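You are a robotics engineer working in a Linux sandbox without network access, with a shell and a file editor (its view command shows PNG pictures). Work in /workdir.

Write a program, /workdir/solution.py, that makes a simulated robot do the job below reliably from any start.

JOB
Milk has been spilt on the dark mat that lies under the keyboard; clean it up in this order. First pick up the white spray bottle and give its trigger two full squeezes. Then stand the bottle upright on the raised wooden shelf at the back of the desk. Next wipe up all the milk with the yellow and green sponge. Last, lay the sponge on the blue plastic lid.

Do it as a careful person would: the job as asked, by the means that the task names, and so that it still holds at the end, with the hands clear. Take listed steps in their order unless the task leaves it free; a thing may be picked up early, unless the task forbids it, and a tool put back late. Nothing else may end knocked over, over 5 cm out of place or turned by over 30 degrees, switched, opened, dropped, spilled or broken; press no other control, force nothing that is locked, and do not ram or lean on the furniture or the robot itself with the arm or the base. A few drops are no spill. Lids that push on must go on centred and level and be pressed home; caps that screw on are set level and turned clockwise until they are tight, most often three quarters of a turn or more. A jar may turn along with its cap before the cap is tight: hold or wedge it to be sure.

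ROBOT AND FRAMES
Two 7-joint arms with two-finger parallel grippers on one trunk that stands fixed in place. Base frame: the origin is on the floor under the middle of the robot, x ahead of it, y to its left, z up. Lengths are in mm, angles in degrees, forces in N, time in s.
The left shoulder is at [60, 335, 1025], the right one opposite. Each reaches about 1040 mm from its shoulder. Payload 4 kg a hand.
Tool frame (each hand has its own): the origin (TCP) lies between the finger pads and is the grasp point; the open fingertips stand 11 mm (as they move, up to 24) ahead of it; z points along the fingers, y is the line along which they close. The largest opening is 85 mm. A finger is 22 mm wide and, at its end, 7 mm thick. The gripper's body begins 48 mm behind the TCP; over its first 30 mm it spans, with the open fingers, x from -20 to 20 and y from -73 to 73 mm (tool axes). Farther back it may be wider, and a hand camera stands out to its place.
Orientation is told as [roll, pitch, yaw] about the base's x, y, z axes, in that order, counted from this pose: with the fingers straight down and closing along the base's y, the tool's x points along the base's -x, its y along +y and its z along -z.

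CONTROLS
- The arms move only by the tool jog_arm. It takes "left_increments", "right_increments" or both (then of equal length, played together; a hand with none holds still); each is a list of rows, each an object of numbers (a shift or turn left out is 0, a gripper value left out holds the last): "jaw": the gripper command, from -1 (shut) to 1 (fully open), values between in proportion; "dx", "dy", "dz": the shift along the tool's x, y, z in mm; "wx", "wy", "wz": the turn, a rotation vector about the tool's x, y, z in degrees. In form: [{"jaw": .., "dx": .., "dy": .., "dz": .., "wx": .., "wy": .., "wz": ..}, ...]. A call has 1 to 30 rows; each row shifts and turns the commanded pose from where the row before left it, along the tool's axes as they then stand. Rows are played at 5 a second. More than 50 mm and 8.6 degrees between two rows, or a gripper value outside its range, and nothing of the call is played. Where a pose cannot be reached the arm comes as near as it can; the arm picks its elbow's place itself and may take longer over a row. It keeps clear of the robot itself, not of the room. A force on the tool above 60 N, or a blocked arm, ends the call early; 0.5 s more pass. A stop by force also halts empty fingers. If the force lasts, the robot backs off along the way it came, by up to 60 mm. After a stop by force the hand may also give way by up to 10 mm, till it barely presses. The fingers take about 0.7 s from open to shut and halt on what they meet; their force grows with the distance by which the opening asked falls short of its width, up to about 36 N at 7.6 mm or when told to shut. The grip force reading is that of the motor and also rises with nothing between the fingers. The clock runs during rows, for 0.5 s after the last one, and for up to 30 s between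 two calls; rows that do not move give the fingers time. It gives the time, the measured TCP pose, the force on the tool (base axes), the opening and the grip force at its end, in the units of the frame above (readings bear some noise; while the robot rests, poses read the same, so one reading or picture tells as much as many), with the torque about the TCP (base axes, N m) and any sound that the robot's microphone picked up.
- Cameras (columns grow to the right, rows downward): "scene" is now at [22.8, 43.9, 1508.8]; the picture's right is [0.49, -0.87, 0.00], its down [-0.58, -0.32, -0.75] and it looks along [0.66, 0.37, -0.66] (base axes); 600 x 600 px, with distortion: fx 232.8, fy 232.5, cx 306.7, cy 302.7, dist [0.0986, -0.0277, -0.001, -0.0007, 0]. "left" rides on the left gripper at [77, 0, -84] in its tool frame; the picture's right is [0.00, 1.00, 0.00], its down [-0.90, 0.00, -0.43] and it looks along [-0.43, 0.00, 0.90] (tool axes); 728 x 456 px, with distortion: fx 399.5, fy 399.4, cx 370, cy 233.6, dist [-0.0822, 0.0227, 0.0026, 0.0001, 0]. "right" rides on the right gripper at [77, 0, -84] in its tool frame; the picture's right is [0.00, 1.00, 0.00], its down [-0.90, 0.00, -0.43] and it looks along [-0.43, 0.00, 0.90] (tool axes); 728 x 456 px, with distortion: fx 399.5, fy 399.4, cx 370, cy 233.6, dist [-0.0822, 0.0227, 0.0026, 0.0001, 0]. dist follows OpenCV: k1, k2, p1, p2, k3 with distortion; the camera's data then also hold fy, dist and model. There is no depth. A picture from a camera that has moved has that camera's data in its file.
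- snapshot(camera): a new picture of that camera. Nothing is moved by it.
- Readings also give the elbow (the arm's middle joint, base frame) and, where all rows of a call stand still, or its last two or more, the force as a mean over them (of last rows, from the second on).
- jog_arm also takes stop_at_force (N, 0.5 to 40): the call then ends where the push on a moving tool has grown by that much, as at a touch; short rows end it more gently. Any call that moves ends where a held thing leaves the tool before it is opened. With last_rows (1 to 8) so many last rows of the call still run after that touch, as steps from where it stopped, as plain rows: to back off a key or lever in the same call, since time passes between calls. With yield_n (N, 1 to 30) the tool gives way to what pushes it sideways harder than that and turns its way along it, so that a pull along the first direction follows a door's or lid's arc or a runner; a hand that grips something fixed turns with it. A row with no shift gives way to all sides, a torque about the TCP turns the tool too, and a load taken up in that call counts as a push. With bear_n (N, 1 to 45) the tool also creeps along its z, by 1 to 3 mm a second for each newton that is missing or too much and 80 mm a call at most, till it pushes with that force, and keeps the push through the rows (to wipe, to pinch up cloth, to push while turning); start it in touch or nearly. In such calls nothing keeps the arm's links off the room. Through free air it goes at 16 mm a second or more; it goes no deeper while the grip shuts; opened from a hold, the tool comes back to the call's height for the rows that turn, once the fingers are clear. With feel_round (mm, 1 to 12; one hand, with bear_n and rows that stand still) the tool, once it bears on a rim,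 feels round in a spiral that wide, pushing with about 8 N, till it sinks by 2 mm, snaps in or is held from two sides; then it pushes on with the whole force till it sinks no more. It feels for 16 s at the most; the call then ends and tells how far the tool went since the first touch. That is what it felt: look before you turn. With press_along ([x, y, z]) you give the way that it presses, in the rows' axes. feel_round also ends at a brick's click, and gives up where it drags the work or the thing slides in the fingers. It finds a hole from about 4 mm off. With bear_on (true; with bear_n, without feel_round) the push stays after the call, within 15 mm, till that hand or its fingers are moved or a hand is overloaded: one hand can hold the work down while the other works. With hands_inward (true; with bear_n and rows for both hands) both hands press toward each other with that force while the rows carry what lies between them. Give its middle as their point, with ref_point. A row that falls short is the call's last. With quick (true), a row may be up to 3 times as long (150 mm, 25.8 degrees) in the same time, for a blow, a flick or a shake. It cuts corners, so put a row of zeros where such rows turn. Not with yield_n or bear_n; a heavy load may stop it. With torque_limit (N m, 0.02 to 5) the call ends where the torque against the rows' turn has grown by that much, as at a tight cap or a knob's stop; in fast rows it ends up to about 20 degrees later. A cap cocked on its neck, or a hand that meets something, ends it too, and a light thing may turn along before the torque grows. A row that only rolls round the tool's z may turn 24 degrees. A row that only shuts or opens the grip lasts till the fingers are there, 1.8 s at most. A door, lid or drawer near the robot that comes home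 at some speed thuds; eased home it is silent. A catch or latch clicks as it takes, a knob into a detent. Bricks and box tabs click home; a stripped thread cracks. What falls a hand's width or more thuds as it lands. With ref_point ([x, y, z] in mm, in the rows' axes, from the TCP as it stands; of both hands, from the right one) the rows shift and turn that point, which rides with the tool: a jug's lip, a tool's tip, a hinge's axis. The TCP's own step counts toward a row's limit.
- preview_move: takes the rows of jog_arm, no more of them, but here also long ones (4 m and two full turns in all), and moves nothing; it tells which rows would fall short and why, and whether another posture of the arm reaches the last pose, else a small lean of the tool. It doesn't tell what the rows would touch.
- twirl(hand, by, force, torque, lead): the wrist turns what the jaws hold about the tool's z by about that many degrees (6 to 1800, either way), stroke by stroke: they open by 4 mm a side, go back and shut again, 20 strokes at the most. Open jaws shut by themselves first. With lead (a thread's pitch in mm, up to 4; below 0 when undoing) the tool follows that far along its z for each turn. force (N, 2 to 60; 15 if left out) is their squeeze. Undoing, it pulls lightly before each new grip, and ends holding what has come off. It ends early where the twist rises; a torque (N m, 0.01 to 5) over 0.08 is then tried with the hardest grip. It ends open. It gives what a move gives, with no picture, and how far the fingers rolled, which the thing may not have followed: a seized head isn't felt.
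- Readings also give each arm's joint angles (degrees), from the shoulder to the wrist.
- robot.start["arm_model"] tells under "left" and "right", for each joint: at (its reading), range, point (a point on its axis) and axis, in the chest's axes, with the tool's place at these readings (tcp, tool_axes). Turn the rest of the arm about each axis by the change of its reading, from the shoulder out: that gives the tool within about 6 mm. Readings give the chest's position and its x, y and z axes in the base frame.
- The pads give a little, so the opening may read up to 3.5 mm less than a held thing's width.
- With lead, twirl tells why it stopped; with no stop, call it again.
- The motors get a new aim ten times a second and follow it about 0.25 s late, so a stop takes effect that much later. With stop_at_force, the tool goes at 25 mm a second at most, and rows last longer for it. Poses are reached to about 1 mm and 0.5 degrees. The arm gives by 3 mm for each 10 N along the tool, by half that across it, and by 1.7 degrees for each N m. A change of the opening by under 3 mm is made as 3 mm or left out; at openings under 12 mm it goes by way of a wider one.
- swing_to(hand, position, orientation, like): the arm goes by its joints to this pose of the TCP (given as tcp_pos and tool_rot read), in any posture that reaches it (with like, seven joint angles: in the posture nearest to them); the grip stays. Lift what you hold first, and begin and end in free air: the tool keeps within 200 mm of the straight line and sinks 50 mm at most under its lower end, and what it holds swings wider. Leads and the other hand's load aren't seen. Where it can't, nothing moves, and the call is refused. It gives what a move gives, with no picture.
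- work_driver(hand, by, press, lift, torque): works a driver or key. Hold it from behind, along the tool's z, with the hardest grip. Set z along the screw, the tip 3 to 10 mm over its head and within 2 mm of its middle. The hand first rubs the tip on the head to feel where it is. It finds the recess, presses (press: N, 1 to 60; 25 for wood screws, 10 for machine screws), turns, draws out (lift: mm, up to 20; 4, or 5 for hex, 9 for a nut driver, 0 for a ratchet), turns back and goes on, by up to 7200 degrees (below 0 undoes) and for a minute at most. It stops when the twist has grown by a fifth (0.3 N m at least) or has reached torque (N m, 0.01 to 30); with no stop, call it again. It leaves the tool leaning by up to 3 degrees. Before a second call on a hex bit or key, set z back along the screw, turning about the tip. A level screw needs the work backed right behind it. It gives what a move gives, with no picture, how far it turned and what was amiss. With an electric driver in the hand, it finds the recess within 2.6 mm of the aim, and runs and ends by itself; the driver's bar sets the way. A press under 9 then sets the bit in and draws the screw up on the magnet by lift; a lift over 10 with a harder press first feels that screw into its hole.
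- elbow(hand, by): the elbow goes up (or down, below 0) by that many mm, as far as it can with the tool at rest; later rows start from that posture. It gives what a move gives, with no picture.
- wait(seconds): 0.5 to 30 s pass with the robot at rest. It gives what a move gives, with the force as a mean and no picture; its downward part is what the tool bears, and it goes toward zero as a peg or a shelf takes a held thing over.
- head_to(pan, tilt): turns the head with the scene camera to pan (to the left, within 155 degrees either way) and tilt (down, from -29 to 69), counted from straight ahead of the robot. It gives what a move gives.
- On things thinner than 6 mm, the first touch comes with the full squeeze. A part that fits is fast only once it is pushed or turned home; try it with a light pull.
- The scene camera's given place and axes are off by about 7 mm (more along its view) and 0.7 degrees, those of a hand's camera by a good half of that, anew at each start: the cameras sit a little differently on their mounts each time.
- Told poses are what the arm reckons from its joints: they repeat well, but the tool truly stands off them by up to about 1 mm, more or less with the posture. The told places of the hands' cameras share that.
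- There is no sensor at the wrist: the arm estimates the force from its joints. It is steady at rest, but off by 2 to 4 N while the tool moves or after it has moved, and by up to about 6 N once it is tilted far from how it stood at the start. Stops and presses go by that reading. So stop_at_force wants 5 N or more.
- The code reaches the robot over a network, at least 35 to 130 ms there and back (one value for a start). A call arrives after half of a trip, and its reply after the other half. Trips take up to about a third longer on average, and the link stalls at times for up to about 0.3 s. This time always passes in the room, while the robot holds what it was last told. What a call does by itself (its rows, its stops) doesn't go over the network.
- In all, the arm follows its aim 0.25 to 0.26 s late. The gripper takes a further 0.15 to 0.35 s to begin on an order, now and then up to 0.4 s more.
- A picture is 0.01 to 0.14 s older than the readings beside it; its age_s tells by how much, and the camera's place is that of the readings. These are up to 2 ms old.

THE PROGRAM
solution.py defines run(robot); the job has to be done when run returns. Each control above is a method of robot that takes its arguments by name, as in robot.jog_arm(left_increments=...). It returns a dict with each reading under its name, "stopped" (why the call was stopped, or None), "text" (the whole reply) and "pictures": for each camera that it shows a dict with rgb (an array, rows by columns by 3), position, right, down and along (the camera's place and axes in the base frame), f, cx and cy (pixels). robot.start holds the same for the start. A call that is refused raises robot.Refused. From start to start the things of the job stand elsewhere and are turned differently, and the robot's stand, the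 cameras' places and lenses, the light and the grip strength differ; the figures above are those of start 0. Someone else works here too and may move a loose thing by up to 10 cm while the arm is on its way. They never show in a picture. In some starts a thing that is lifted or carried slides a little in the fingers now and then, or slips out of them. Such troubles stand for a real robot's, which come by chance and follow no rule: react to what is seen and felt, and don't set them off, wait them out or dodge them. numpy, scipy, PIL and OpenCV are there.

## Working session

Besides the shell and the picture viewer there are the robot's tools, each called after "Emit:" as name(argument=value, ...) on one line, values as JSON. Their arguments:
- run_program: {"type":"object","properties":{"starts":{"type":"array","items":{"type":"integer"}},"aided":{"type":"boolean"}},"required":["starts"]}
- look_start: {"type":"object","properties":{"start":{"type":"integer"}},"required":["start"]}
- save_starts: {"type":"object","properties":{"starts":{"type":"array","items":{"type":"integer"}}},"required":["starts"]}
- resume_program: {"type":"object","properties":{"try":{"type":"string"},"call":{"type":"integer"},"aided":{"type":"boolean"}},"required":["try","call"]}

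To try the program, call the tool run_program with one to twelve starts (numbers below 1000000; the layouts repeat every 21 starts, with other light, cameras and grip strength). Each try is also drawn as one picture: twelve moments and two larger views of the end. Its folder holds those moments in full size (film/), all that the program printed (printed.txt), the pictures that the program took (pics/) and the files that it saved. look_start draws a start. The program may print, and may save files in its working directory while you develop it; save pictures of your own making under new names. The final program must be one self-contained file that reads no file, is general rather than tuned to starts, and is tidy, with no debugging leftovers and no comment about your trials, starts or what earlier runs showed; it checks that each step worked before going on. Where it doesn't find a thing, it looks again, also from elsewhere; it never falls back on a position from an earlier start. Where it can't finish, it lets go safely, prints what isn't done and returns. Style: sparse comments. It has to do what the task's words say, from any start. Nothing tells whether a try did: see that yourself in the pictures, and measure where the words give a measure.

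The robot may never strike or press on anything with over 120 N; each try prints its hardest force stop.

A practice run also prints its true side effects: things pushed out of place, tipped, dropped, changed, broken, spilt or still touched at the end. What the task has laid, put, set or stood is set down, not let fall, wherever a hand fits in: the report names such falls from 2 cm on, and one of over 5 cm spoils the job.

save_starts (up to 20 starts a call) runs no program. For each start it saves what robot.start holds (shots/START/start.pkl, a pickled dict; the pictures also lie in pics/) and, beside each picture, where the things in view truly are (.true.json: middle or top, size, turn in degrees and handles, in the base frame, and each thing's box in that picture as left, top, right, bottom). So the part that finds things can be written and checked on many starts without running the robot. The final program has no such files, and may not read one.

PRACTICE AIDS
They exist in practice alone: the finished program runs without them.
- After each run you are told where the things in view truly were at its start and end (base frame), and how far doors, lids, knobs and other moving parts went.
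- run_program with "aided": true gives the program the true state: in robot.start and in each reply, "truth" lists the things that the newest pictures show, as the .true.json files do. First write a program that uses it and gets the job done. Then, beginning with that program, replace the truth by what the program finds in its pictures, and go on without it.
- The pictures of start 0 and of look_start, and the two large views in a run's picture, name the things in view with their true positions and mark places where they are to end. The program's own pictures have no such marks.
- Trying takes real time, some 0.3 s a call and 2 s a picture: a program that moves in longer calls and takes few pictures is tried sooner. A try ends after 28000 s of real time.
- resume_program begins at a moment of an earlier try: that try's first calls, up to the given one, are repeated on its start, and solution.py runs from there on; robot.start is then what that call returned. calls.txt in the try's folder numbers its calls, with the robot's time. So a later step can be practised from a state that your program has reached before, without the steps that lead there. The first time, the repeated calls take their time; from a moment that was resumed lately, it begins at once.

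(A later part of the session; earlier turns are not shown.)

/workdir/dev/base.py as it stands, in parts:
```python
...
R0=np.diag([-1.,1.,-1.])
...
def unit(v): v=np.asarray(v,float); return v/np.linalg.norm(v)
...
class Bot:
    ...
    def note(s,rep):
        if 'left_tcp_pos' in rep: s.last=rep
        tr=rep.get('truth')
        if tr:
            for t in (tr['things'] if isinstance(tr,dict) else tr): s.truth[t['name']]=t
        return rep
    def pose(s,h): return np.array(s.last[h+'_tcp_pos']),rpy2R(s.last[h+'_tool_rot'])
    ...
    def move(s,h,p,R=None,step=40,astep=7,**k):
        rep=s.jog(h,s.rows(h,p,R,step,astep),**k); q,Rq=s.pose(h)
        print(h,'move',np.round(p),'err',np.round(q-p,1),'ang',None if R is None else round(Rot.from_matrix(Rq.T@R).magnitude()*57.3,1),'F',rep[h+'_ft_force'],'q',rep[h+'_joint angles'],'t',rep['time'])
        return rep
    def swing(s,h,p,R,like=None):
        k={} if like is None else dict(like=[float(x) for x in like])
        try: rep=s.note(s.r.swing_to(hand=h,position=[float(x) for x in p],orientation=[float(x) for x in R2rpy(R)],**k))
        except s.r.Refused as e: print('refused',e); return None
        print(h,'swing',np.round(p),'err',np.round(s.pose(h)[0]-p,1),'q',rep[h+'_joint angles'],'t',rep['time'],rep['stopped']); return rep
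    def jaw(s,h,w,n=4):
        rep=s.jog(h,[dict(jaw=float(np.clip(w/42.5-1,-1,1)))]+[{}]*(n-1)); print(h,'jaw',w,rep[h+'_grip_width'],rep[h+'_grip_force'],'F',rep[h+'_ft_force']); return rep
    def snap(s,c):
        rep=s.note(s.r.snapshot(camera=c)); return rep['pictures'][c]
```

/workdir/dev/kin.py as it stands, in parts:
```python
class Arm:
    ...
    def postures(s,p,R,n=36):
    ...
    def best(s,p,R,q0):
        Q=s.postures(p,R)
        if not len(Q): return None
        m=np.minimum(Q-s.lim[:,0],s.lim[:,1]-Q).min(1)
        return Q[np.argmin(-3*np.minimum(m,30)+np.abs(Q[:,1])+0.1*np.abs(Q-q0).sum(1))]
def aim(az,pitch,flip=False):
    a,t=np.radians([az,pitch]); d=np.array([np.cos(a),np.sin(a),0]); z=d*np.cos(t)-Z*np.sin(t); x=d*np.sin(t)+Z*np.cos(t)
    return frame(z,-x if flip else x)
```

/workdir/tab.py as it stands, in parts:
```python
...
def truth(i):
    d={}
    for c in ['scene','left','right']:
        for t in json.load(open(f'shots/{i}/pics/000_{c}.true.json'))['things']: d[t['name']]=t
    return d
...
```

Emit:
run_program(starts=[21,22,24,39,42,43,45,60,63,64], aided=true)

```text
start 21: the program crashed; ended at 54 s after 25 calls; force stops 0; side effects: spray tipped; sponge was laid on the spill, not wiped over it; picture: runs/006_start21/film.png
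truly, at the start (base frame, mm): spray bottle middle [807.0, 395.0, 840.0], turned 19.0 degrees; spray bottle trigger middle [772.0, 383.0, 930.0], turned to -0.0 degrees (shut 0.0, open 20.0); desk shelf top [884.0, 686.0, 915.0], turned -45.0 degrees; sponge middle [610.0, 79.0, 721.0]; box lid middle [509.0, 481.0, 717.0], turned 45.0 degrees
truly, at the end (base frame, mm): spray bottle middle [955.0, 457.0, 732.0], turned -121.0 degrees; spray bottle trigger middle [1051.0, 441.0, 730.0], turned to -0.0 degrees (shut 0.0, open 20.0); desk shelf top [884.0, 686.0, 915.0], turned -45.0 degrees; sponge middle [610.0, 79.0, 721.0]; box lid middle [509.0, 481.0, 717.0], turned 45.0 degrees
truly, parts that move: spray bottle trigger turns from 0 (shut) to 20 (open) degrees: -0 at the start, -0 to -0 on the way, -0 at the end; loudspeaker volume knob turns from 0 (shut) to 270 (open) degrees: 0 at the start, 0 to 0 on the way, 0 at the end; control key slides from 0 (shut) to 4 (open) mm: -0 at the start, -0 to -0 on the way, -0 at the end; shift key slides from 0 (shut) to 4 (open) mm: -0 at the start, -0 to -0 on the way, -0 at the end; caps lock key slides from 0 (shut) to 4 (open) mm: -0 at the start, -0 to -0 on the way, -0 at the end
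Traceback (most recent call last):
  File "solution.py", line 139, in run
    s,az=sp(); rad=np.degrees(np.arctan2(*(s-A[h].S)[1::-1])); az=rad+(az-rad+90)%180-90
                                             ^^^^^^
AttributeError: 'Arm' object has no attribute 'S'

start 22: the program crashed; ended at 55 s after 25 calls; force stops 0; side effects: spray tipped; sponge was laid on the spill, not wiped over it; picture: runs/006_start22/film.png
truly, at the start (base frame, mm): spray bottle middle [761.0, 370.0, 840.0], turned 156.0 degrees; spray bottle trigger middle [794.0, 355.0, 930.0], turned to -0.0 degrees (shut 0.0, open 20.0); desk shelf top [884.0, 686.0, 915.0], turned -45.0 degrees; sponge middle [623.0, 179.0, 721.0]; box lid middle [509.0, 481.0, 717.0], turned 45.0 degrees
truly, at the end (base frame, mm): spray bottle middle [768.0, 366.0, 758.0], turned 155.0 degrees; spray bottle trigger middle [851.0, 328.0, 723.0], turned to -0.0 degrees (shut 0.0, open 20.0); desk shelf top [884.0, 686.0, 915.0], turned -45.0 degrees; sponge middle [623.0, 179.0, 721.0]; box lid middle [499.0, 487.0, 717.0], turned 46.0 degrees
truly, parts that move: spray bottle trigger turns from 0 (shut) to 20 (open) degrees: -0 at the start, -0 to -0 on the way, -0 at the end; control key slides from 0 (shut) to 4 (open) mm: -0 at the start, -0 to -0 on the way, -0 at the end
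Traceback (most recent call last):
  File "solution.py", line 139, in run
    s,az=sp(); rad=np.degrees(np.arctan2(*(s-A[h].S)[1::-1])); az=rad+(az-rad+90)%180-90
                                             ^^^^^^
AttributeError: 'Arm' object has no attribute 'S'

start 24: the program crashed; ended at 47 s after 25 calls; force stops 0; side effects: sponge was laid on the spill, not wiped over it; picture: runs/006_start24/film.png
truly, at the start (base frame, mm): spray bottle middle [839.0, 370.0, 840.0], turned 44.0 degrees; spray bottle trigger middle [812.0, 344.0, 930.0], turned to -0.0 degrees (shut 0.0, open 20.0); desk shelf top [884.0, 615.0, 915.0], turned -45.0 degrees; sponge middle [618.0, 115.0, 721.0]; box lid middle [509.0, 410.0, 717.0], turned 45.0 degrees
truly, at the end (base frame, mm): spray bottle middle [836.0, 365.0, 840.0], turned 43.0 degrees; spray bottle trigger middle [809.0, 340.0, 930.0], turned to -0.0 degrees (shut 0.0, open 20.0); desk shelf top [884.0, 615.0, 915.0], turned -45.0 degrees; sponge middle [618.0, 115.0, 721.0]; box lid middle [509.0, 410.0, 717.0], turned 45.0 degrees
truly, parts that move: spray bottle trigger turns from 0 (shut) to 20 (open) degrees: -0 at the start, -0 to -0 on the way, -0 at the end; loudspeaker volume knob turns from 0 (shut) to 270 (open) degrees: 0 at the start, 0 to 0 on the way, 0 at the end; control key slides from 0 (shut) to 4 (open) mm: -0 at the start, -0 to -0 on the way, -0 at the end; shift key slides from 0 (shut) to 4 (open) mm: -0 at the start, -0 to -0 on the way, -0 at the end; caps lock key slides from 0 (shut) to 4 (open) mm: -0 at the start, -0 to -0 on the way, -0 at the end
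Traceback (most recent call last):
  File "solution.py", line 139, in run
    s,az=sp(); rad=np.degrees(np.arctan2(*(s-A[h].S)[1::-1])); az=rad+(az-rad+90)%180-90
                                             ^^^^^^
AttributeError: 'Arm' object has no attribute 'S'

start 39: the program crashed; ended at 58 s after 25 calls; force stops 0; side effects: sponge was laid on the spill, not wiped over it; picture: runs/006_start39/film.png
truly, at the start (base frame, mm): spray bottle middle [751.0, 344.0, 840.0], turned -27.0 degrees; spray bottle trigger middle [719.0, 361.0, 930.0], turned to -0.0 degrees (shut 0.0, open 20.0); sponge middle [588.0, 178.0, 721.0]; box lid middle [509.0, 481.0, 717.0], turned 45.0 degrees
truly, at the end (base frame, mm): spray bottle middle [751.0, 344.0, 840.0], turned -27.0 degrees; spray bottle trigger middle [718.0, 361.0, 930.0], turned to -0.0 degrees (shut 0.0, open 20.0); desk shelf top [884.0, 686.0, 915.0], turned -45.0 degrees; sponge middle [588.0, 178.0, 721.0]; box lid middle [509.0, 481.0, 717.0], turned 45.0 degrees
truly, parts that move: spray bottle trigger turns from 0 (shut) to 20 (open) degrees: -0 at the start, -0 to -0 on the way, -0 at the end; control key slides from 0 (shut) to 4 (open) mm: -0 at the start, -0 to -0 on the way, -0 at the end; shift key slides from 0 (shut) to 4 (open) mm: -0 at the start, -0 to -0 on the way, -0 at the end; caps lock key slides from 0 (shut) to 4 (open) mm: -0 at the start, -0 to -0 on the way, -0 at the end; tab key slides from 0 (shut) to 4 (open) mm: -0 at the start, -0 to -0 on the way, -0 at the end; function key slides from 0 (shut) to 4 (open) mm: -0 at the start, -0 to -0 on the way, -0 at the end; tick key slides from 0 (shut) to 4 (open) mm: -0 at the start, -0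 to -0 on the way, -0 at the end
Traceback (most recent call last):
  File "solution.py", line 139, in run
    s,az=sp(); rad=np.degrees(np.arctan2(*(s-A[h].S)[1::-1])); az=rad+(az-rad+90)%180-90
                                             ^^^^^^
AttributeError: 'Arm' object has no attribute 'S'

start 42: the program crashed; ended at 52 s after 25 calls; force stops 0; side effects: spray tipped; sponge was laid on the spill, not wiped over it; spray bottle was let fall 3 cm into its place; picture: runs/006_start42/film.png
truly, at the start (base frame, mm): spray bottle middle [806.0, 395.0, 840.0], turned 19.0 degrees; spray bottle trigger middle [772.0, 383.0, 930.0], turned to -0.0 degrees (shut 0.0, open 20.0); desk shelf top [884.0, 686.0, 915.0], turned -45.0 degrees; sponge middle [609.0, 79.0, 721.0]; box lid middle [509.0, 481.0, 717.0], turned 45.0 degrees
truly, at the end (base frame, mm): spray bottle middle [917.0, 300.0, 732.0], turned 46.0 degrees; spray bottle trigger middle [957.0, 211.0, 730.0], turned to -0.0 degrees (shut 0.0, open 20.0); desk shelf top [884.0, 686.0, 915.0], turned -45.0 degrees; sponge middle [609.0, 79.0, 721.0]; box lid middle [509.0, 481.0, 717.0], turned 45.0 degrees
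truly, parts that move: spray bottle trigger turns from 0 (shut) to 20 (open) degrees: -0 at the start, -0 to -0 on the way, -0 at the end; loudspeaker volume knob turns from 0 (shut) to 270 (open) degrees: 0 at the start, 0 to 0 on the way, 0 at the end; control key slides from 0 (shut) to 4 (open) mm: -0 at the start, -0 to -0 on the way, -0 at the end; shift key slides from 0 (shut) to 4 (open) mm: -0 at the start, -0 to -0 on the way, -0 at the end; caps lock key slides from 0 (shut) to 4 (open) mm: -0 at the start, -0 to -0 on the way, -0 at the end
Traceback (most recent call last):
  File "solution.py", line 139, in run
    s,az=sp(); rad=np.degrees(np.arctan2(*(s-A[h].S)[1::-1])); az=rad+(az-rad+90)%180-90
                                             ^^^^^^
AttributeError: 'Arm' object has no attribute 'S'

start 43: the program crashed; ended at 59 s after 25 calls; force stops 0; side effects: spray tipped; sponge was laid on the spill, not wiped over it; picture: runs/006_start43/film.png
truly, at the start (base frame, mm): spray bottle middle [761.0, 370.0, 840.0], turned 156.0 degrees; spray bottle trigger middle [794.0, 355.0, 930.0], turned to -0.0 degrees (shut 0.0, open 20.0); desk shelf top [884.0, 686.0, 915.0], turned -45.0 degrees; sponge middle [623.0, 179.0, 721.0]; box lid middle [509.0, 481.0, 717.0], turned 45.0 degrees
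truly, at the end (base frame, mm): spray bottle middle [781.0, 389.0, 732.0], turned 103.0 degrees; spray bottle trigger middle [877.0, 374.0, 730.0], turned to -0.0 degrees (shut 0.0, open 20.0); desk shelf top [884.0, 686.0, 915.0], turned -45.0 degrees; sponge middle [623.0, 179.0, 721.0]; box lid middle [489.0, 495.0, 717.0], turned 48.0 degrees
truly, parts that move: spray bottle trigger turns from 0 (shut) to 20 (open) degrees: -0 at the start, -0 to -0 on the way, -0 at the end; loudspeaker volume knob turns from 0 (shut) to 270 (open) degrees: 0 at the start, 0 to 0 on the way, 0 at the end; control key slides from 0 (shut) to 4 (open) mm: -0 at the start, -0 to -0 on the way, -0 at the end
Traceback (most recent call last):
  File "solution.py", line 139, in run
    s,az=sp(); rad=np.degrees(np.arctan2(*(s-A[h].S)[1::-1])); az=rad+(az-rad+90)%180-90
                                             ^^^^^^
AttributeError: 'Arm' object has no attribute 'S'

start 45: the program crashed; ended at 47 s after 25 calls; force stops 0; side effects: sponge was laid on the spill, not wiped over it; picture: runs/006_start45/film.png
truly, at the start (base frame, mm): spray bottle middle [839.0, 370.0, 840.0], turned 44.0 degrees; spray bottle trigger middle [812.0, 345.0, 930.0], turned to -0.0 degrees (shut 0.0, open 20.0); desk shelf top [884.0, 616.0, 915.0], turned -45.0 degrees; sponge middle [618.0, 115.0, 721.0]; box lid middle [509.0, 410.0, 717.0], turned 45.0 degrees
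truly, at the end (base frame, mm): spray bottle middle [833.0, 362.0, 840.0], turned 43.0 degrees; spray bottle trigger middle [806.0, 337.0, 930.0], turned to -0.0 degrees (shut 0.0, open 20.0); desk shelf top [884.0, 616.0, 915.0], turned -45.0 degrees; sponge middle [618.0, 115.0, 721.0]; box lid middle [509.0, 410.0, 717.0], turned 45.0 degrees
truly, parts that move: spray bottle trigger turns from 0 (shut) to 20 (open) degrees: -0 at the start, -0 to -0 on the way, -0 at the end; control key slides from 0 (shut) to 4 (open) mm: -0 at the start, -0 to -0 on the way, -0 at the end; shift key slides from 0 (shut) to 4 (open) mm: -0 at the start, -0 to -0 on the way, -0 at the end; loudspeaker volume knob turns from 0 (shut) to 270 (open) degrees: 0 at the start, 0 to 0 on the way, 0 at the end; caps lock key slides from 0 (shut) to 4 (open) mm: -0 at the start, -0 to -0 on the way, -0 at the end
Traceback (most recent call last):
  File "solution.py", line 139, in run
    s,az=sp(); rad=np.degrees(np.arctan2(*(s-A[h].S)[1::-1])); az=rad+(az-rad+90)%180-90
                                             ^^^^^^
AttributeError: 'Arm' object has no attribute 'S'

start 60: the program crashed; ended at 58 s after 25 calls; force stops 0; side effects: spray tipped; sponge was laid on the spill, not wiped over it; picture: runs/006_start60/film.png
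truly, at the start (base frame, mm): spray bottle middle [752.0, 343.0, 840.0], turned -27.0 degrees; spray bottle trigger middle [719.0, 360.0, 930.0], turned to -0.0 degrees (shut 0.0, open 20.0); desk shelf top [884.0, 686.0, 915.0], turned -45.0 degrees; sponge middle [588.0, 178.0, 721.0]; box lid middle [509.0, 481.0, 717.0], turned 45.0 degrees
truly, at the end (base frame, mm): spray bottle middle [758.0, 240.0, 733.0], turned 36.0 degrees; spray bottle trigger middle [781.0, 145.0, 733.0], turned to -0.0 degrees (shut 0.0, open 20.0); desk shelf top [884.0, 686.0, 915.0], turned -45.0 degrees; sponge middle [588.0, 178.0, 721.0]; box lid middle [509.0, 481.0, 717.0], turned 45.0 degrees
truly, parts that move: spray bottle trigger turns from 0 (shut) to 20 (open) degrees: -0 at the start, -0 to -0 on the way, -0 at the end; loudspeaker volume knob turns from 0 (shut) to 270 (open) degrees: 0 at the start, 0 to 0 on the way, 0 at the end; control key slides from 0 (shut) to 4 (open) mm: -0 at the start, -0 to -0 on the way, -0 at the end; shift key slides from 0 (shut) to 4 (open) mm: -0 at the start, -0 to -0 on the way, -0 at the end; caps lock key slides from 0 (shut) to 4 (open) mm: -0 at the start, -0 to -0 on the way, -0 at the end; tab key slides from 0 (shut) to 4 (open) mm: -0 at the start, -0 to -0 on the way, -0 at the end; function key slides from 0 (shut) to 4 (open) mm: -0 at the start, -0 to -0 on the way, -0 at the end; tick key slides from 0 (shut) to 4 (open) mm: -0 at the start, -0 to -0 on the way, -0 at the end
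Traceback (most recent call last):
  File "solution.py", line 139, in run
    s,az=sp(); rad=np.degrees(np.arctan2(*(s-A[h].S)[1::-1])); az=rad+(az-rad+90)%180-90
                                             ^^^^^^
AttributeError: 'Arm' object has no attribute 'S'

start 63: the program crashed; ended at 58 s after 25 calls; force stops 0; side effects: spray tipped; sponge was laid on the spill, not wiped over it; picture: runs/006_start63/film.png
truly, at the start (base frame, mm): spray bottle middle [806.0, 395.0, 840.0], turned 19.0 degrees; spray bottle trigger middle [772.0, 383.0, 930.0], turned to -0.0 degrees (shut 0.0, open 20.0); sponge middle [609.0, 79.0, 721.0]; box lid middle [509.0, 481.0, 717.0], turned 45.0 degrees
truly, at the end (base frame, mm): spray bottle middle [939.0, 446.0, 733.0], turned -115.0 degrees; spray bottle trigger middle [1036.0, 441.0, 733.0], turned to -0.0 degrees (shut 0.0, open 20.0); desk shelf top [884.0, 686.0, 915.0], turned -45.0 degrees; sponge middle [609.0, 79.0, 721.0]; box lid middle [509.0, 481.0, 717.0], turned 45.0 degrees
truly, parts that move: spray bottle trigger turns from 0 (shut) to 20 (open) degrees: -0 at the start, -0 to -0 on the way, -0 at the end; loudspeaker volume knob turns from 0 (shut) to 270 (open) degrees: 0 at the start, 0 to 0 on the way, 0 at the end; control key slides from 0 (shut) to 4 (open) mm: -0 at the start, -0 to -0 on the way, -0 at the end; shift key slides from 0 (shut) to 4 (open) mm: -0 at the start, -0 to -0 on the way, -0 at the end; caps lock key slides from 0 (shut) to 4 (open) mm: -0 at the start, -0 to -0 on the way, -0 at the end
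Traceback (most recent call last):
  File "solution.py", line 139, in run
    s,az=sp(); rad=np.degrees(np.arctan2(*(s-A[h].S)[1::-1])); az=rad+(az-rad+90)%180-90
                                             ^^^^^^
AttributeError: 'Arm' object has no attribute 'S'

start 64: the program crashed; ended at 55 s after 25 calls; force stops 0; side effects: spray tipped; sponge was laid on the spill, not wiped over it; picture: runs/006_start64/film.png
truly, at the start (base frame, mm): spray bottle middle [761.0, 370.0, 840.0], turned 156.0 degrees; desk shelf top [884.0, 686.0, 915.0], turned -45.0 degrees; sponge middle [623.0, 179.0, 721.0]; box lid middle [509.0, 481.0, 717.0], turned 45.0 degrees
truly, at the end (base frame, mm): spray bottle middle [825.0, 347.0, 759.0], turned 84.0 degrees; spray bottle trigger middle [909.0, 311.0, 726.0], turned to -0.0 degrees (shut 0.0, open 20.0); desk shelf top [884.0, 686.0, 915.0], turned -45.0 degrees; sponge middle [623.0, 179.0, 721.0]; box lid middle [509.0, 481.0, 717.0], turned 45.0 degrees
truly, parts that move: control key slides from 0 (shut) to 4 (open) mm: -0 at the start, -0 to -0 on the way, -0 at the end; spray bottle trigger turns from 0 (shut) to 20 (open) degrees: -0 at the start, -0 to -0 on the way, -0 at the end
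Traceback (most recent call last):
  File "solution.py", line 139, in run
    s,az=sp(); rad=np.degrees(np.arctan2(*(s-A[h].S)[1::-1])); az=rad+(az-rad+90)%180-90
                                             ^^^^^^
AttributeError: 'Arm' object has no attribute 'S'
```

```bash
cd /workdir; for s in 21 22 24 39 60; do echo $s; grep -E "REL spray|STOP|jaw 0" runs/006_start$s/log.txt | sed 's/REL spray bottle//' | cut -c1-150 | head -11; done; grep -h MOVED runs/006_*/log.txt | sort | uniq -c; grep -B1 MOVED3 runs/006_start21/log.txt
```

```text
21
left jaw 0 56.4 32.4 F [0.7, 0.3, 3.0]
    [ 54.  -1. -14.] 20.0 0 w 56.4 32.4 t 19.4 [-0.25, 0.56, 0.0] 
    [ 54.   0. -15.] 19.0 0 w 56.4 32.8 t 20.2 [-0.2, 0.6, -0.02] 
    [ 54.  -0. -15.] 19.0 1 w 56.4 32.6 t 21.4 [-0.26, 0.42, -0.07] 
    [ 54.  -0. -15.] 19.0 0 w 56.4 32.9 t 22.9 [-0.26, 0.48, -0.17] 
    [ 53.   0. -15.] 20.0 19 w 56.4 32.6 t 25.1 [-0.22, 0.34, -0.19] 
    [45. -0. 63.] -161.0 110 w 56.4 30.9 t 27.7 [-0.14, 0.21, 0.05] 
    [44. -1. 63.] -161.0 110 w 56.4 32.3 t 28.9 [-0.05, 0.32, 0.08] 
    [44. -1. 63.] 19.0 65 w 56.4 31.8 t 33.0 [-0.38, 1.05, -0.1] 
    [44. -1. 63.] 19.0 64 w 56.4 31.5 t 34.3 [-0.39, 0.99, -0.01] 
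    [44. -1. 63.] 19.0 64 w 56.4 31.7 t 36.1 [-0.24, 0.77, -0.01] 
22
left jaw 0 56.4 25.7 F [-0.6, 3.8, 3.0]
    [56. -0. -9.] 156.0 0 w 56.4 25.7 t 21.7 [-0.39, 0.17, -0.45] 
    [57.  1. -9.] 155.0 0 w 56.4 25.6 t 22.6 [-0.3, 0.01, -0.45] 
    [56. -0. -9.] 156.0 1 w 56.4 25.8 t 24.3 [-0.19, -0.12, -0.1] 
    [ 55.  -0. -10.] 155.0 0 w 56.4 25.5 t 25.8 [-0.18, 0.19, -0.53] 
    [58.  1. -3.] 156.0 25 w 56.4 25.7 t 27.7 [-0.35, -0.11, -0.2] 
    [35.  1. 71.] -22.0 113 w 56.4 25.0 t 29.9 [-0.35, -0.12, -0.04] 
    [35.  0. 70.] -23.0 113 w 56.4 25.0 t 31.1 [-0.22, 0.01, -0.01] 
    [35.  0. 70.] 155.0 68 w 56.4 24.4 t 34.1 [-0.1, 0.21, -0.13] 
    [35.  1. 71.] 155.0 68 w 56.4 24.7 t 36.0 [-0.25, 0.25, -0.49] 
    [35.  0. 70.] 154.0 68 w 56.4 24.4 t 37.9 [-0.23, 0.23, -0.46] 
24
left jaw 0 56.4 34.7 F [1.3, 0.9, -1.1]
    [ 54.  -0. -15.] 43.0 0 w 56.4 34.7 t 17.2 [-0.06, 0.13, 0.12] 
    [ 54.   0. -15.] 43.0 0 w 56.4 34.6 t 18.0 [0.14, 0.16, -0.03] 
    [ 54.  -0. -15.] 43.0 0 w 56.4 34.7 t 18.9 [0.25, 0.12, 0.06] 
    [ 53.  -0. -15.] 43.0 1 w 56.4 34.7 t 21.1 [-0.01, 0.27, -0.1] 
    [ 55.   0. -14.] 43.0 20 w 56.4 34.6 t 22.9 [-0.2, 0.62, 0.01] 
    [60.  0.  4.] 43.0 59 w 56.4 34.8 t 24.9 [-0.06, 0.35, -0.01] 
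    [61. -0.  7.] 43.0 62 w 56.4 35.1 t 25.9 [-0.22, 0.45, 0.01] 
    [61.  1.  7.] 43.0 18 w 56.4 34.9 t 29.0 [0.06, 0.28, -0.11] 
    [61. -0.  7.] 44.0 18 w 56.4 34.8 t 30.2 [0.09, 0.34, 0.34] 
    [61.  0.  7.] 43.0 18 w 56.4 35.2 t 32.0 [0.08, 0.34, 0.18] 
39
left jaw 0 56.4 42.7 F [-0.3, -1.0, 3.2]
    [ 55.  -0. -13.] -27.0 0 w 56.4 42.7 t 18.5 [0.42, 0.29, -0.17] 
    [ 55.   0. -13.] -27.0 0 w 56.4 42.2 t 20.1 [0.01, 0.03, -0.23] 
    [ 56.  -0. -14.] -27.0 0 w 56.4 42.6 t 21.8 [0.46, 0.06, -0.15] 
    [ 55.  -0. -14.] -27.0 0 w 56.4 42.7 t 23.2 [0.17, 0.18, -0.42] 
    [ 54.  -1. -13.] -27.0 20 w 56.4 42.5 t 24.8 [0.37, 0.0, 0.08] 
    [ 56.  -0. -12.] -27.0 46 w 56.4 42.4 t 26.8 [0.19, -0.05, -0.14] 
    [ 56.  -0. -12.] -27.0 46 w 56.4 42.7 t 28.0 [0.24, 0.24, -0.25] 
    [ 56.  -0. -12.] -27.0 1 w 56.4 42.9 t 31.0 [0.31, 0.35, -0.25] 
    [ 56.  -0. -11.] -27.0 1 w 56.4 42.7 t 32.2 [0.19, 0.09, -0.24] 
    [ 55.  -0. -12.] -27.0 1 w 56.4 42.4 t 33.8 [0.24, 0.25, -0.01] 
60
left jaw 0 56.3 24.9 F [-2.2, -2.0, -2.6]
    [ 55.  -0. -14.] -27.0 0 w 56.3 24.9 t 22.7 [0.29, -0.56, 0.4] 
    [ 38.   1. -10.] -27.0 0 w 57.6 0.3 t 23.5 [-0.34, -0.81, 0.45] 
    [ 37.   0. -10.] -27.0 1 w 56.0 24.7 t 25.3 [0.24, -0.35, 0.52] 
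    [ 37.  -0. -11.] -27.0 0 w 56.0 24.3 t 26.6 [0.39, -0.28, 0.36] 
    [ 37.  -0. -10.] -27.0 19 w 56.0 24.6 t 28.5 [0.43, -0.22, 0.37] 
    [40. -0. -5.] -27.0 51 w 56.0 24.9 t 30.4 [0.22, 0.21, 0.1] 
    [35. -1. 45.] 151.0 105 w 56.0 24.0 t 32.2 [0.31, 0.08, 0.0] 
    [35. -1. 46.] -26.0 60 w 56.0 25.0 t 35.9 [0.48, 0.08, 0.45] 
    [36. -1. 46.] -26.0 60 w 56.0 24.9 t 37.0 [0.34, 0.07, 0.22] 
    [35. -1. 46.] -26.0 60 w 56.0 24.8 t 38.8 [0.36, 0.09, 0.32] 
     10 MOVED2? [0. 0. 0.]
     10 MOVED3? [0. 0. 0.]
     10 MOVED? [0. 0. 0.] 0.0
left move [798. 392. 785.] err [-0.   0.8 -0.2] ang 0.1 F [0.5, 0.5, 3.1] q [-7.6, 65.2, -17.0, 98.2, 151.2, 54.8, -155.7] t 16.6
MOVED3? [0. 0. 0.]
```

View /workdir/runs/006_start21/film.png

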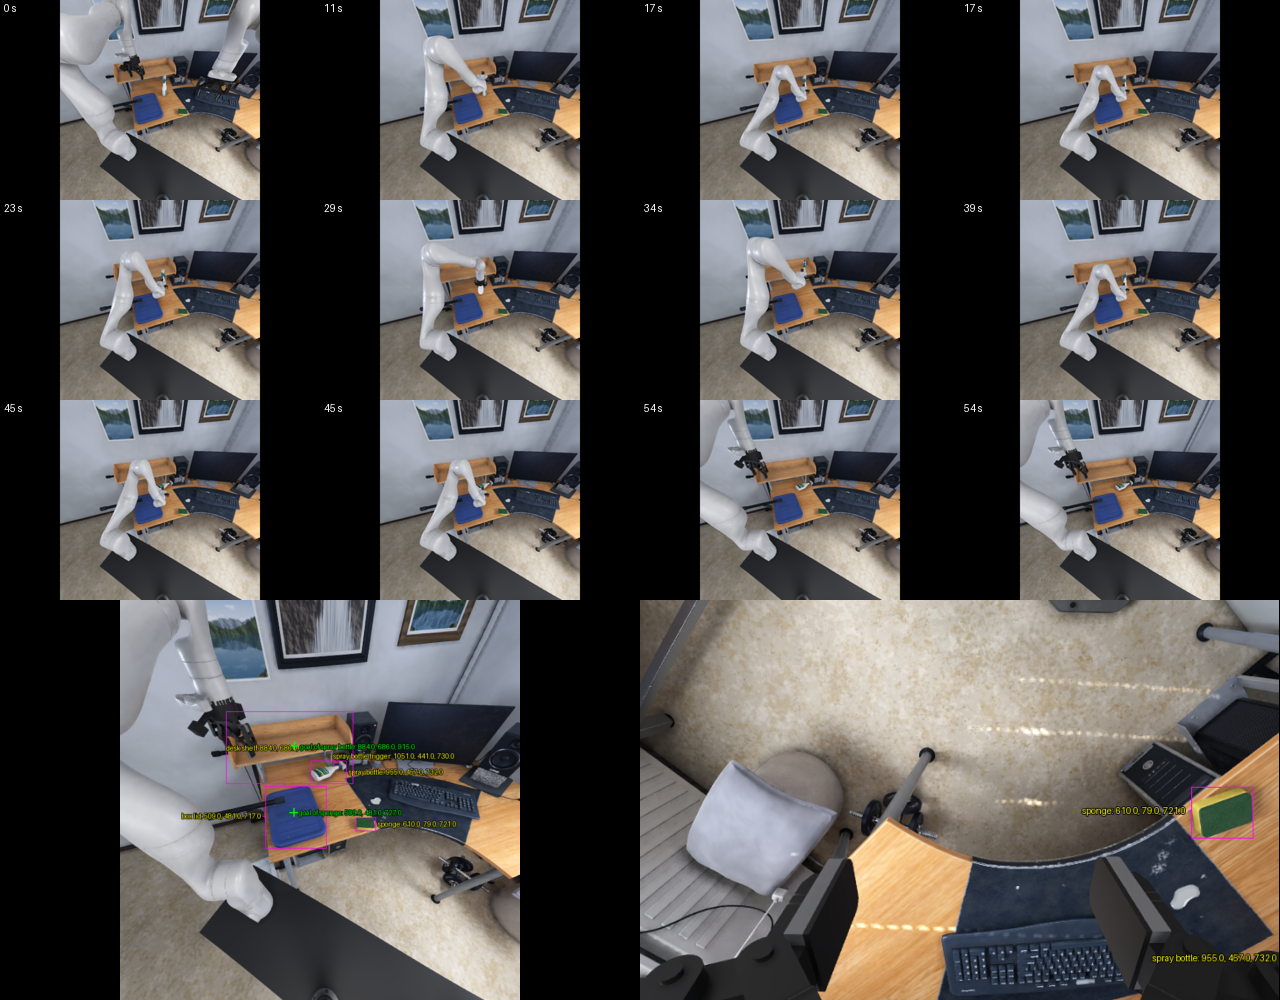

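```bash
cd /workdir; cat > dev/e5.py <<'E'
LOG=open('log.txt','w'); _p=print
def print(*a): _p(*a,file=LOG,flush=True)
def run(robot):
    b=Bot(robot); A={h:Arm(robot.start,h) for h in ('left','right')}
    for a in A.values(): a.postures(np.array([500,0,900.]),R0)
    def go(h,p,R):
        q=A[h].best(p,R,b.last[h+'_joint angles']); return b.swing(h,p,R,q)
    def bot():
        B=b.truth['spray bottle']; c=np.array(B['centre']); yaw=B['yaw']; a=np.radians(yaw); ex=np.array([np.cos(a),np.sin(a),0]); c[2]=705; return c+3*ex,yaw,ex
    def rel(n):
        T=b.truth[n]; q,Rq=b.pose(h); print('   REL',n,np.round(np.array(T['centre'])-q),T.get('yaw'),T.get('tilt'),'w',b.last[h+'_grip_width'],b.last[h+'_grip_force'],'z',round(q[2]),'t',b.last['time'],b.last['text'].split('head pan')[1][22:].replace('\n',' '))
    c,yaw,ex=bot(); h='left'; o='right'; L=np.array(b.truth['box lid']['centre'])*[1,1,0];U=unit([1,1,0]);V=unit([-1,1,0])
    b.move(o,[400,-400,1200],R0)
    daz=0 if ex[0]>0 else 180; pitch=50
    R=aim(yaw+daz,pitch); go(h,c+254*Z-80*R[:,2]+40*Z,R); b.snap(h)
    c2,yaw2,ex=bot(); print('MOVED?',c2-c,yaw2-yaw); c=c2; yaw=yaw2; R=aim(yaw+daz,pitch); p=c+254*Z
    b.move(h,p-60*R[:,2],R); print('MOVED2?',bot()[0]-c); b.move(h,p,R,20); print('MOVED3?',bot()[0]-c)
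    b.jaw(h,0,7); rel('spray bottle'); d=unit((A[h].S-c)*[1,1,0])
    for dp in [15*Z,60*Z,60*Z+60*d,60*Z+100*d,150*Z+100*d,60*Z+60*d,60*Z,10*Z,0*Z]:
        b.move(h,p+dp,R,20); rel('spray bottle')
    b.jaw(h,85); b.move(h,p-80*R[:,2]+40*Z,R)
    c,yaw,ex=bot(); rad=np.degrees(np.arctan2(*(c-A[h].S)[1::-1])); off=(rad-yaw)%360-180; az=yaw+180+np.clip(off,-90,90)
    if abs((az-rad+180)%360-180)<50 and b.truth['spray bottle']['tilt']<5:
        R=aim(az,15); p=c+190*Z-4*R[:,2]; go(h,p-100*R[:,2]+130*Z,R); b.jaw(h,54); b.move(h,p-100*R[:,2],R); b.snap(h); b.move(h,p,R,10); b.snap(h); b.jaw(h,0,6); rel('spray bottle')
        for dp in [15*Z,60*Z,230*Z,230*Z+50*d,230*Z,60*Z,10*Z,0*Z]:
            b.move(h,p+dp,R,20); rel('spray bottle')
        b.snap(h); b.jaw(h,54); b.move(h,p-100*R[:,2],R); b.move(h,p-100*R[:,2]+200*Z,R)
    go(h,np.array([300,600,1200.]),R0)
    h='right'
    def sp():
        S=b.truth['sponge']; k=np.array(S['corners']); e1,e2=k[1]-k[0],k[2]-k[1]; e=e1 if np.linalg.norm(e1)>np.linalg.norm(e2) else e2
        return np.array(S['centre']),np.degrees(np.arctan2(e[1],e[0]))
    s,az=sp(); az=45+(az-45+90)%180-90
    if np.linalg.norm((s-bot()[0])[:2])<170: print('sponge near bottle'); return
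    R=aim(az,90,True); go(h,s+100*Z+130*Z,R); b.move(h,s+120*Z,R); b.snap(h); s2,az2=sp(); print('SMOVED?',s2-s); s=s2;  az=az+(az2-az+90)%180-90; R=aim(az,90,True)
    p=s*[1,1,0]+735*Z; b.move(h,p+50*Z,R); b.move(h,p,R,20); print('SMOVED2?',sp()[0]-s); b.jaw(h,38,7); rel('sponge')
    b.move(h,p+60*Z,R); rel('sponge'); Rs=R
    m=L-63*U-508*V+705*Z; R=aim(45,90,True); b.move(h,m+130*Z+30*U,R); im=b.snap(h)
    b.move(h,m+45*Z-60*U,R); rel('sponge'); b.move(h,m+20*Z-60*U,R,5,stop_at_force=6); rel('sponge'); z=b.pose(h)[0][2]-705
    b.move(h,m+z*Z+60*U,R,10); rel('sponge');b.move(h,m+(z+40)*Z+60*U,R); b.move(h,m+130*Z+30*U,R); b.snap(h); rel('sponge')
    b.move(h,p+60*Z,Rs); b.move(h,p,Rs); b.jaw(h,85); b.move(h,p+100*Z,Rs); b.move(h,[300,-300,1100],Rs); b.note(robot.head_to(pan=90,tilt=0))
E
cat dev/base.py dev/kin.py dev/e5.py > solution.py
```

```text
(no output)
```

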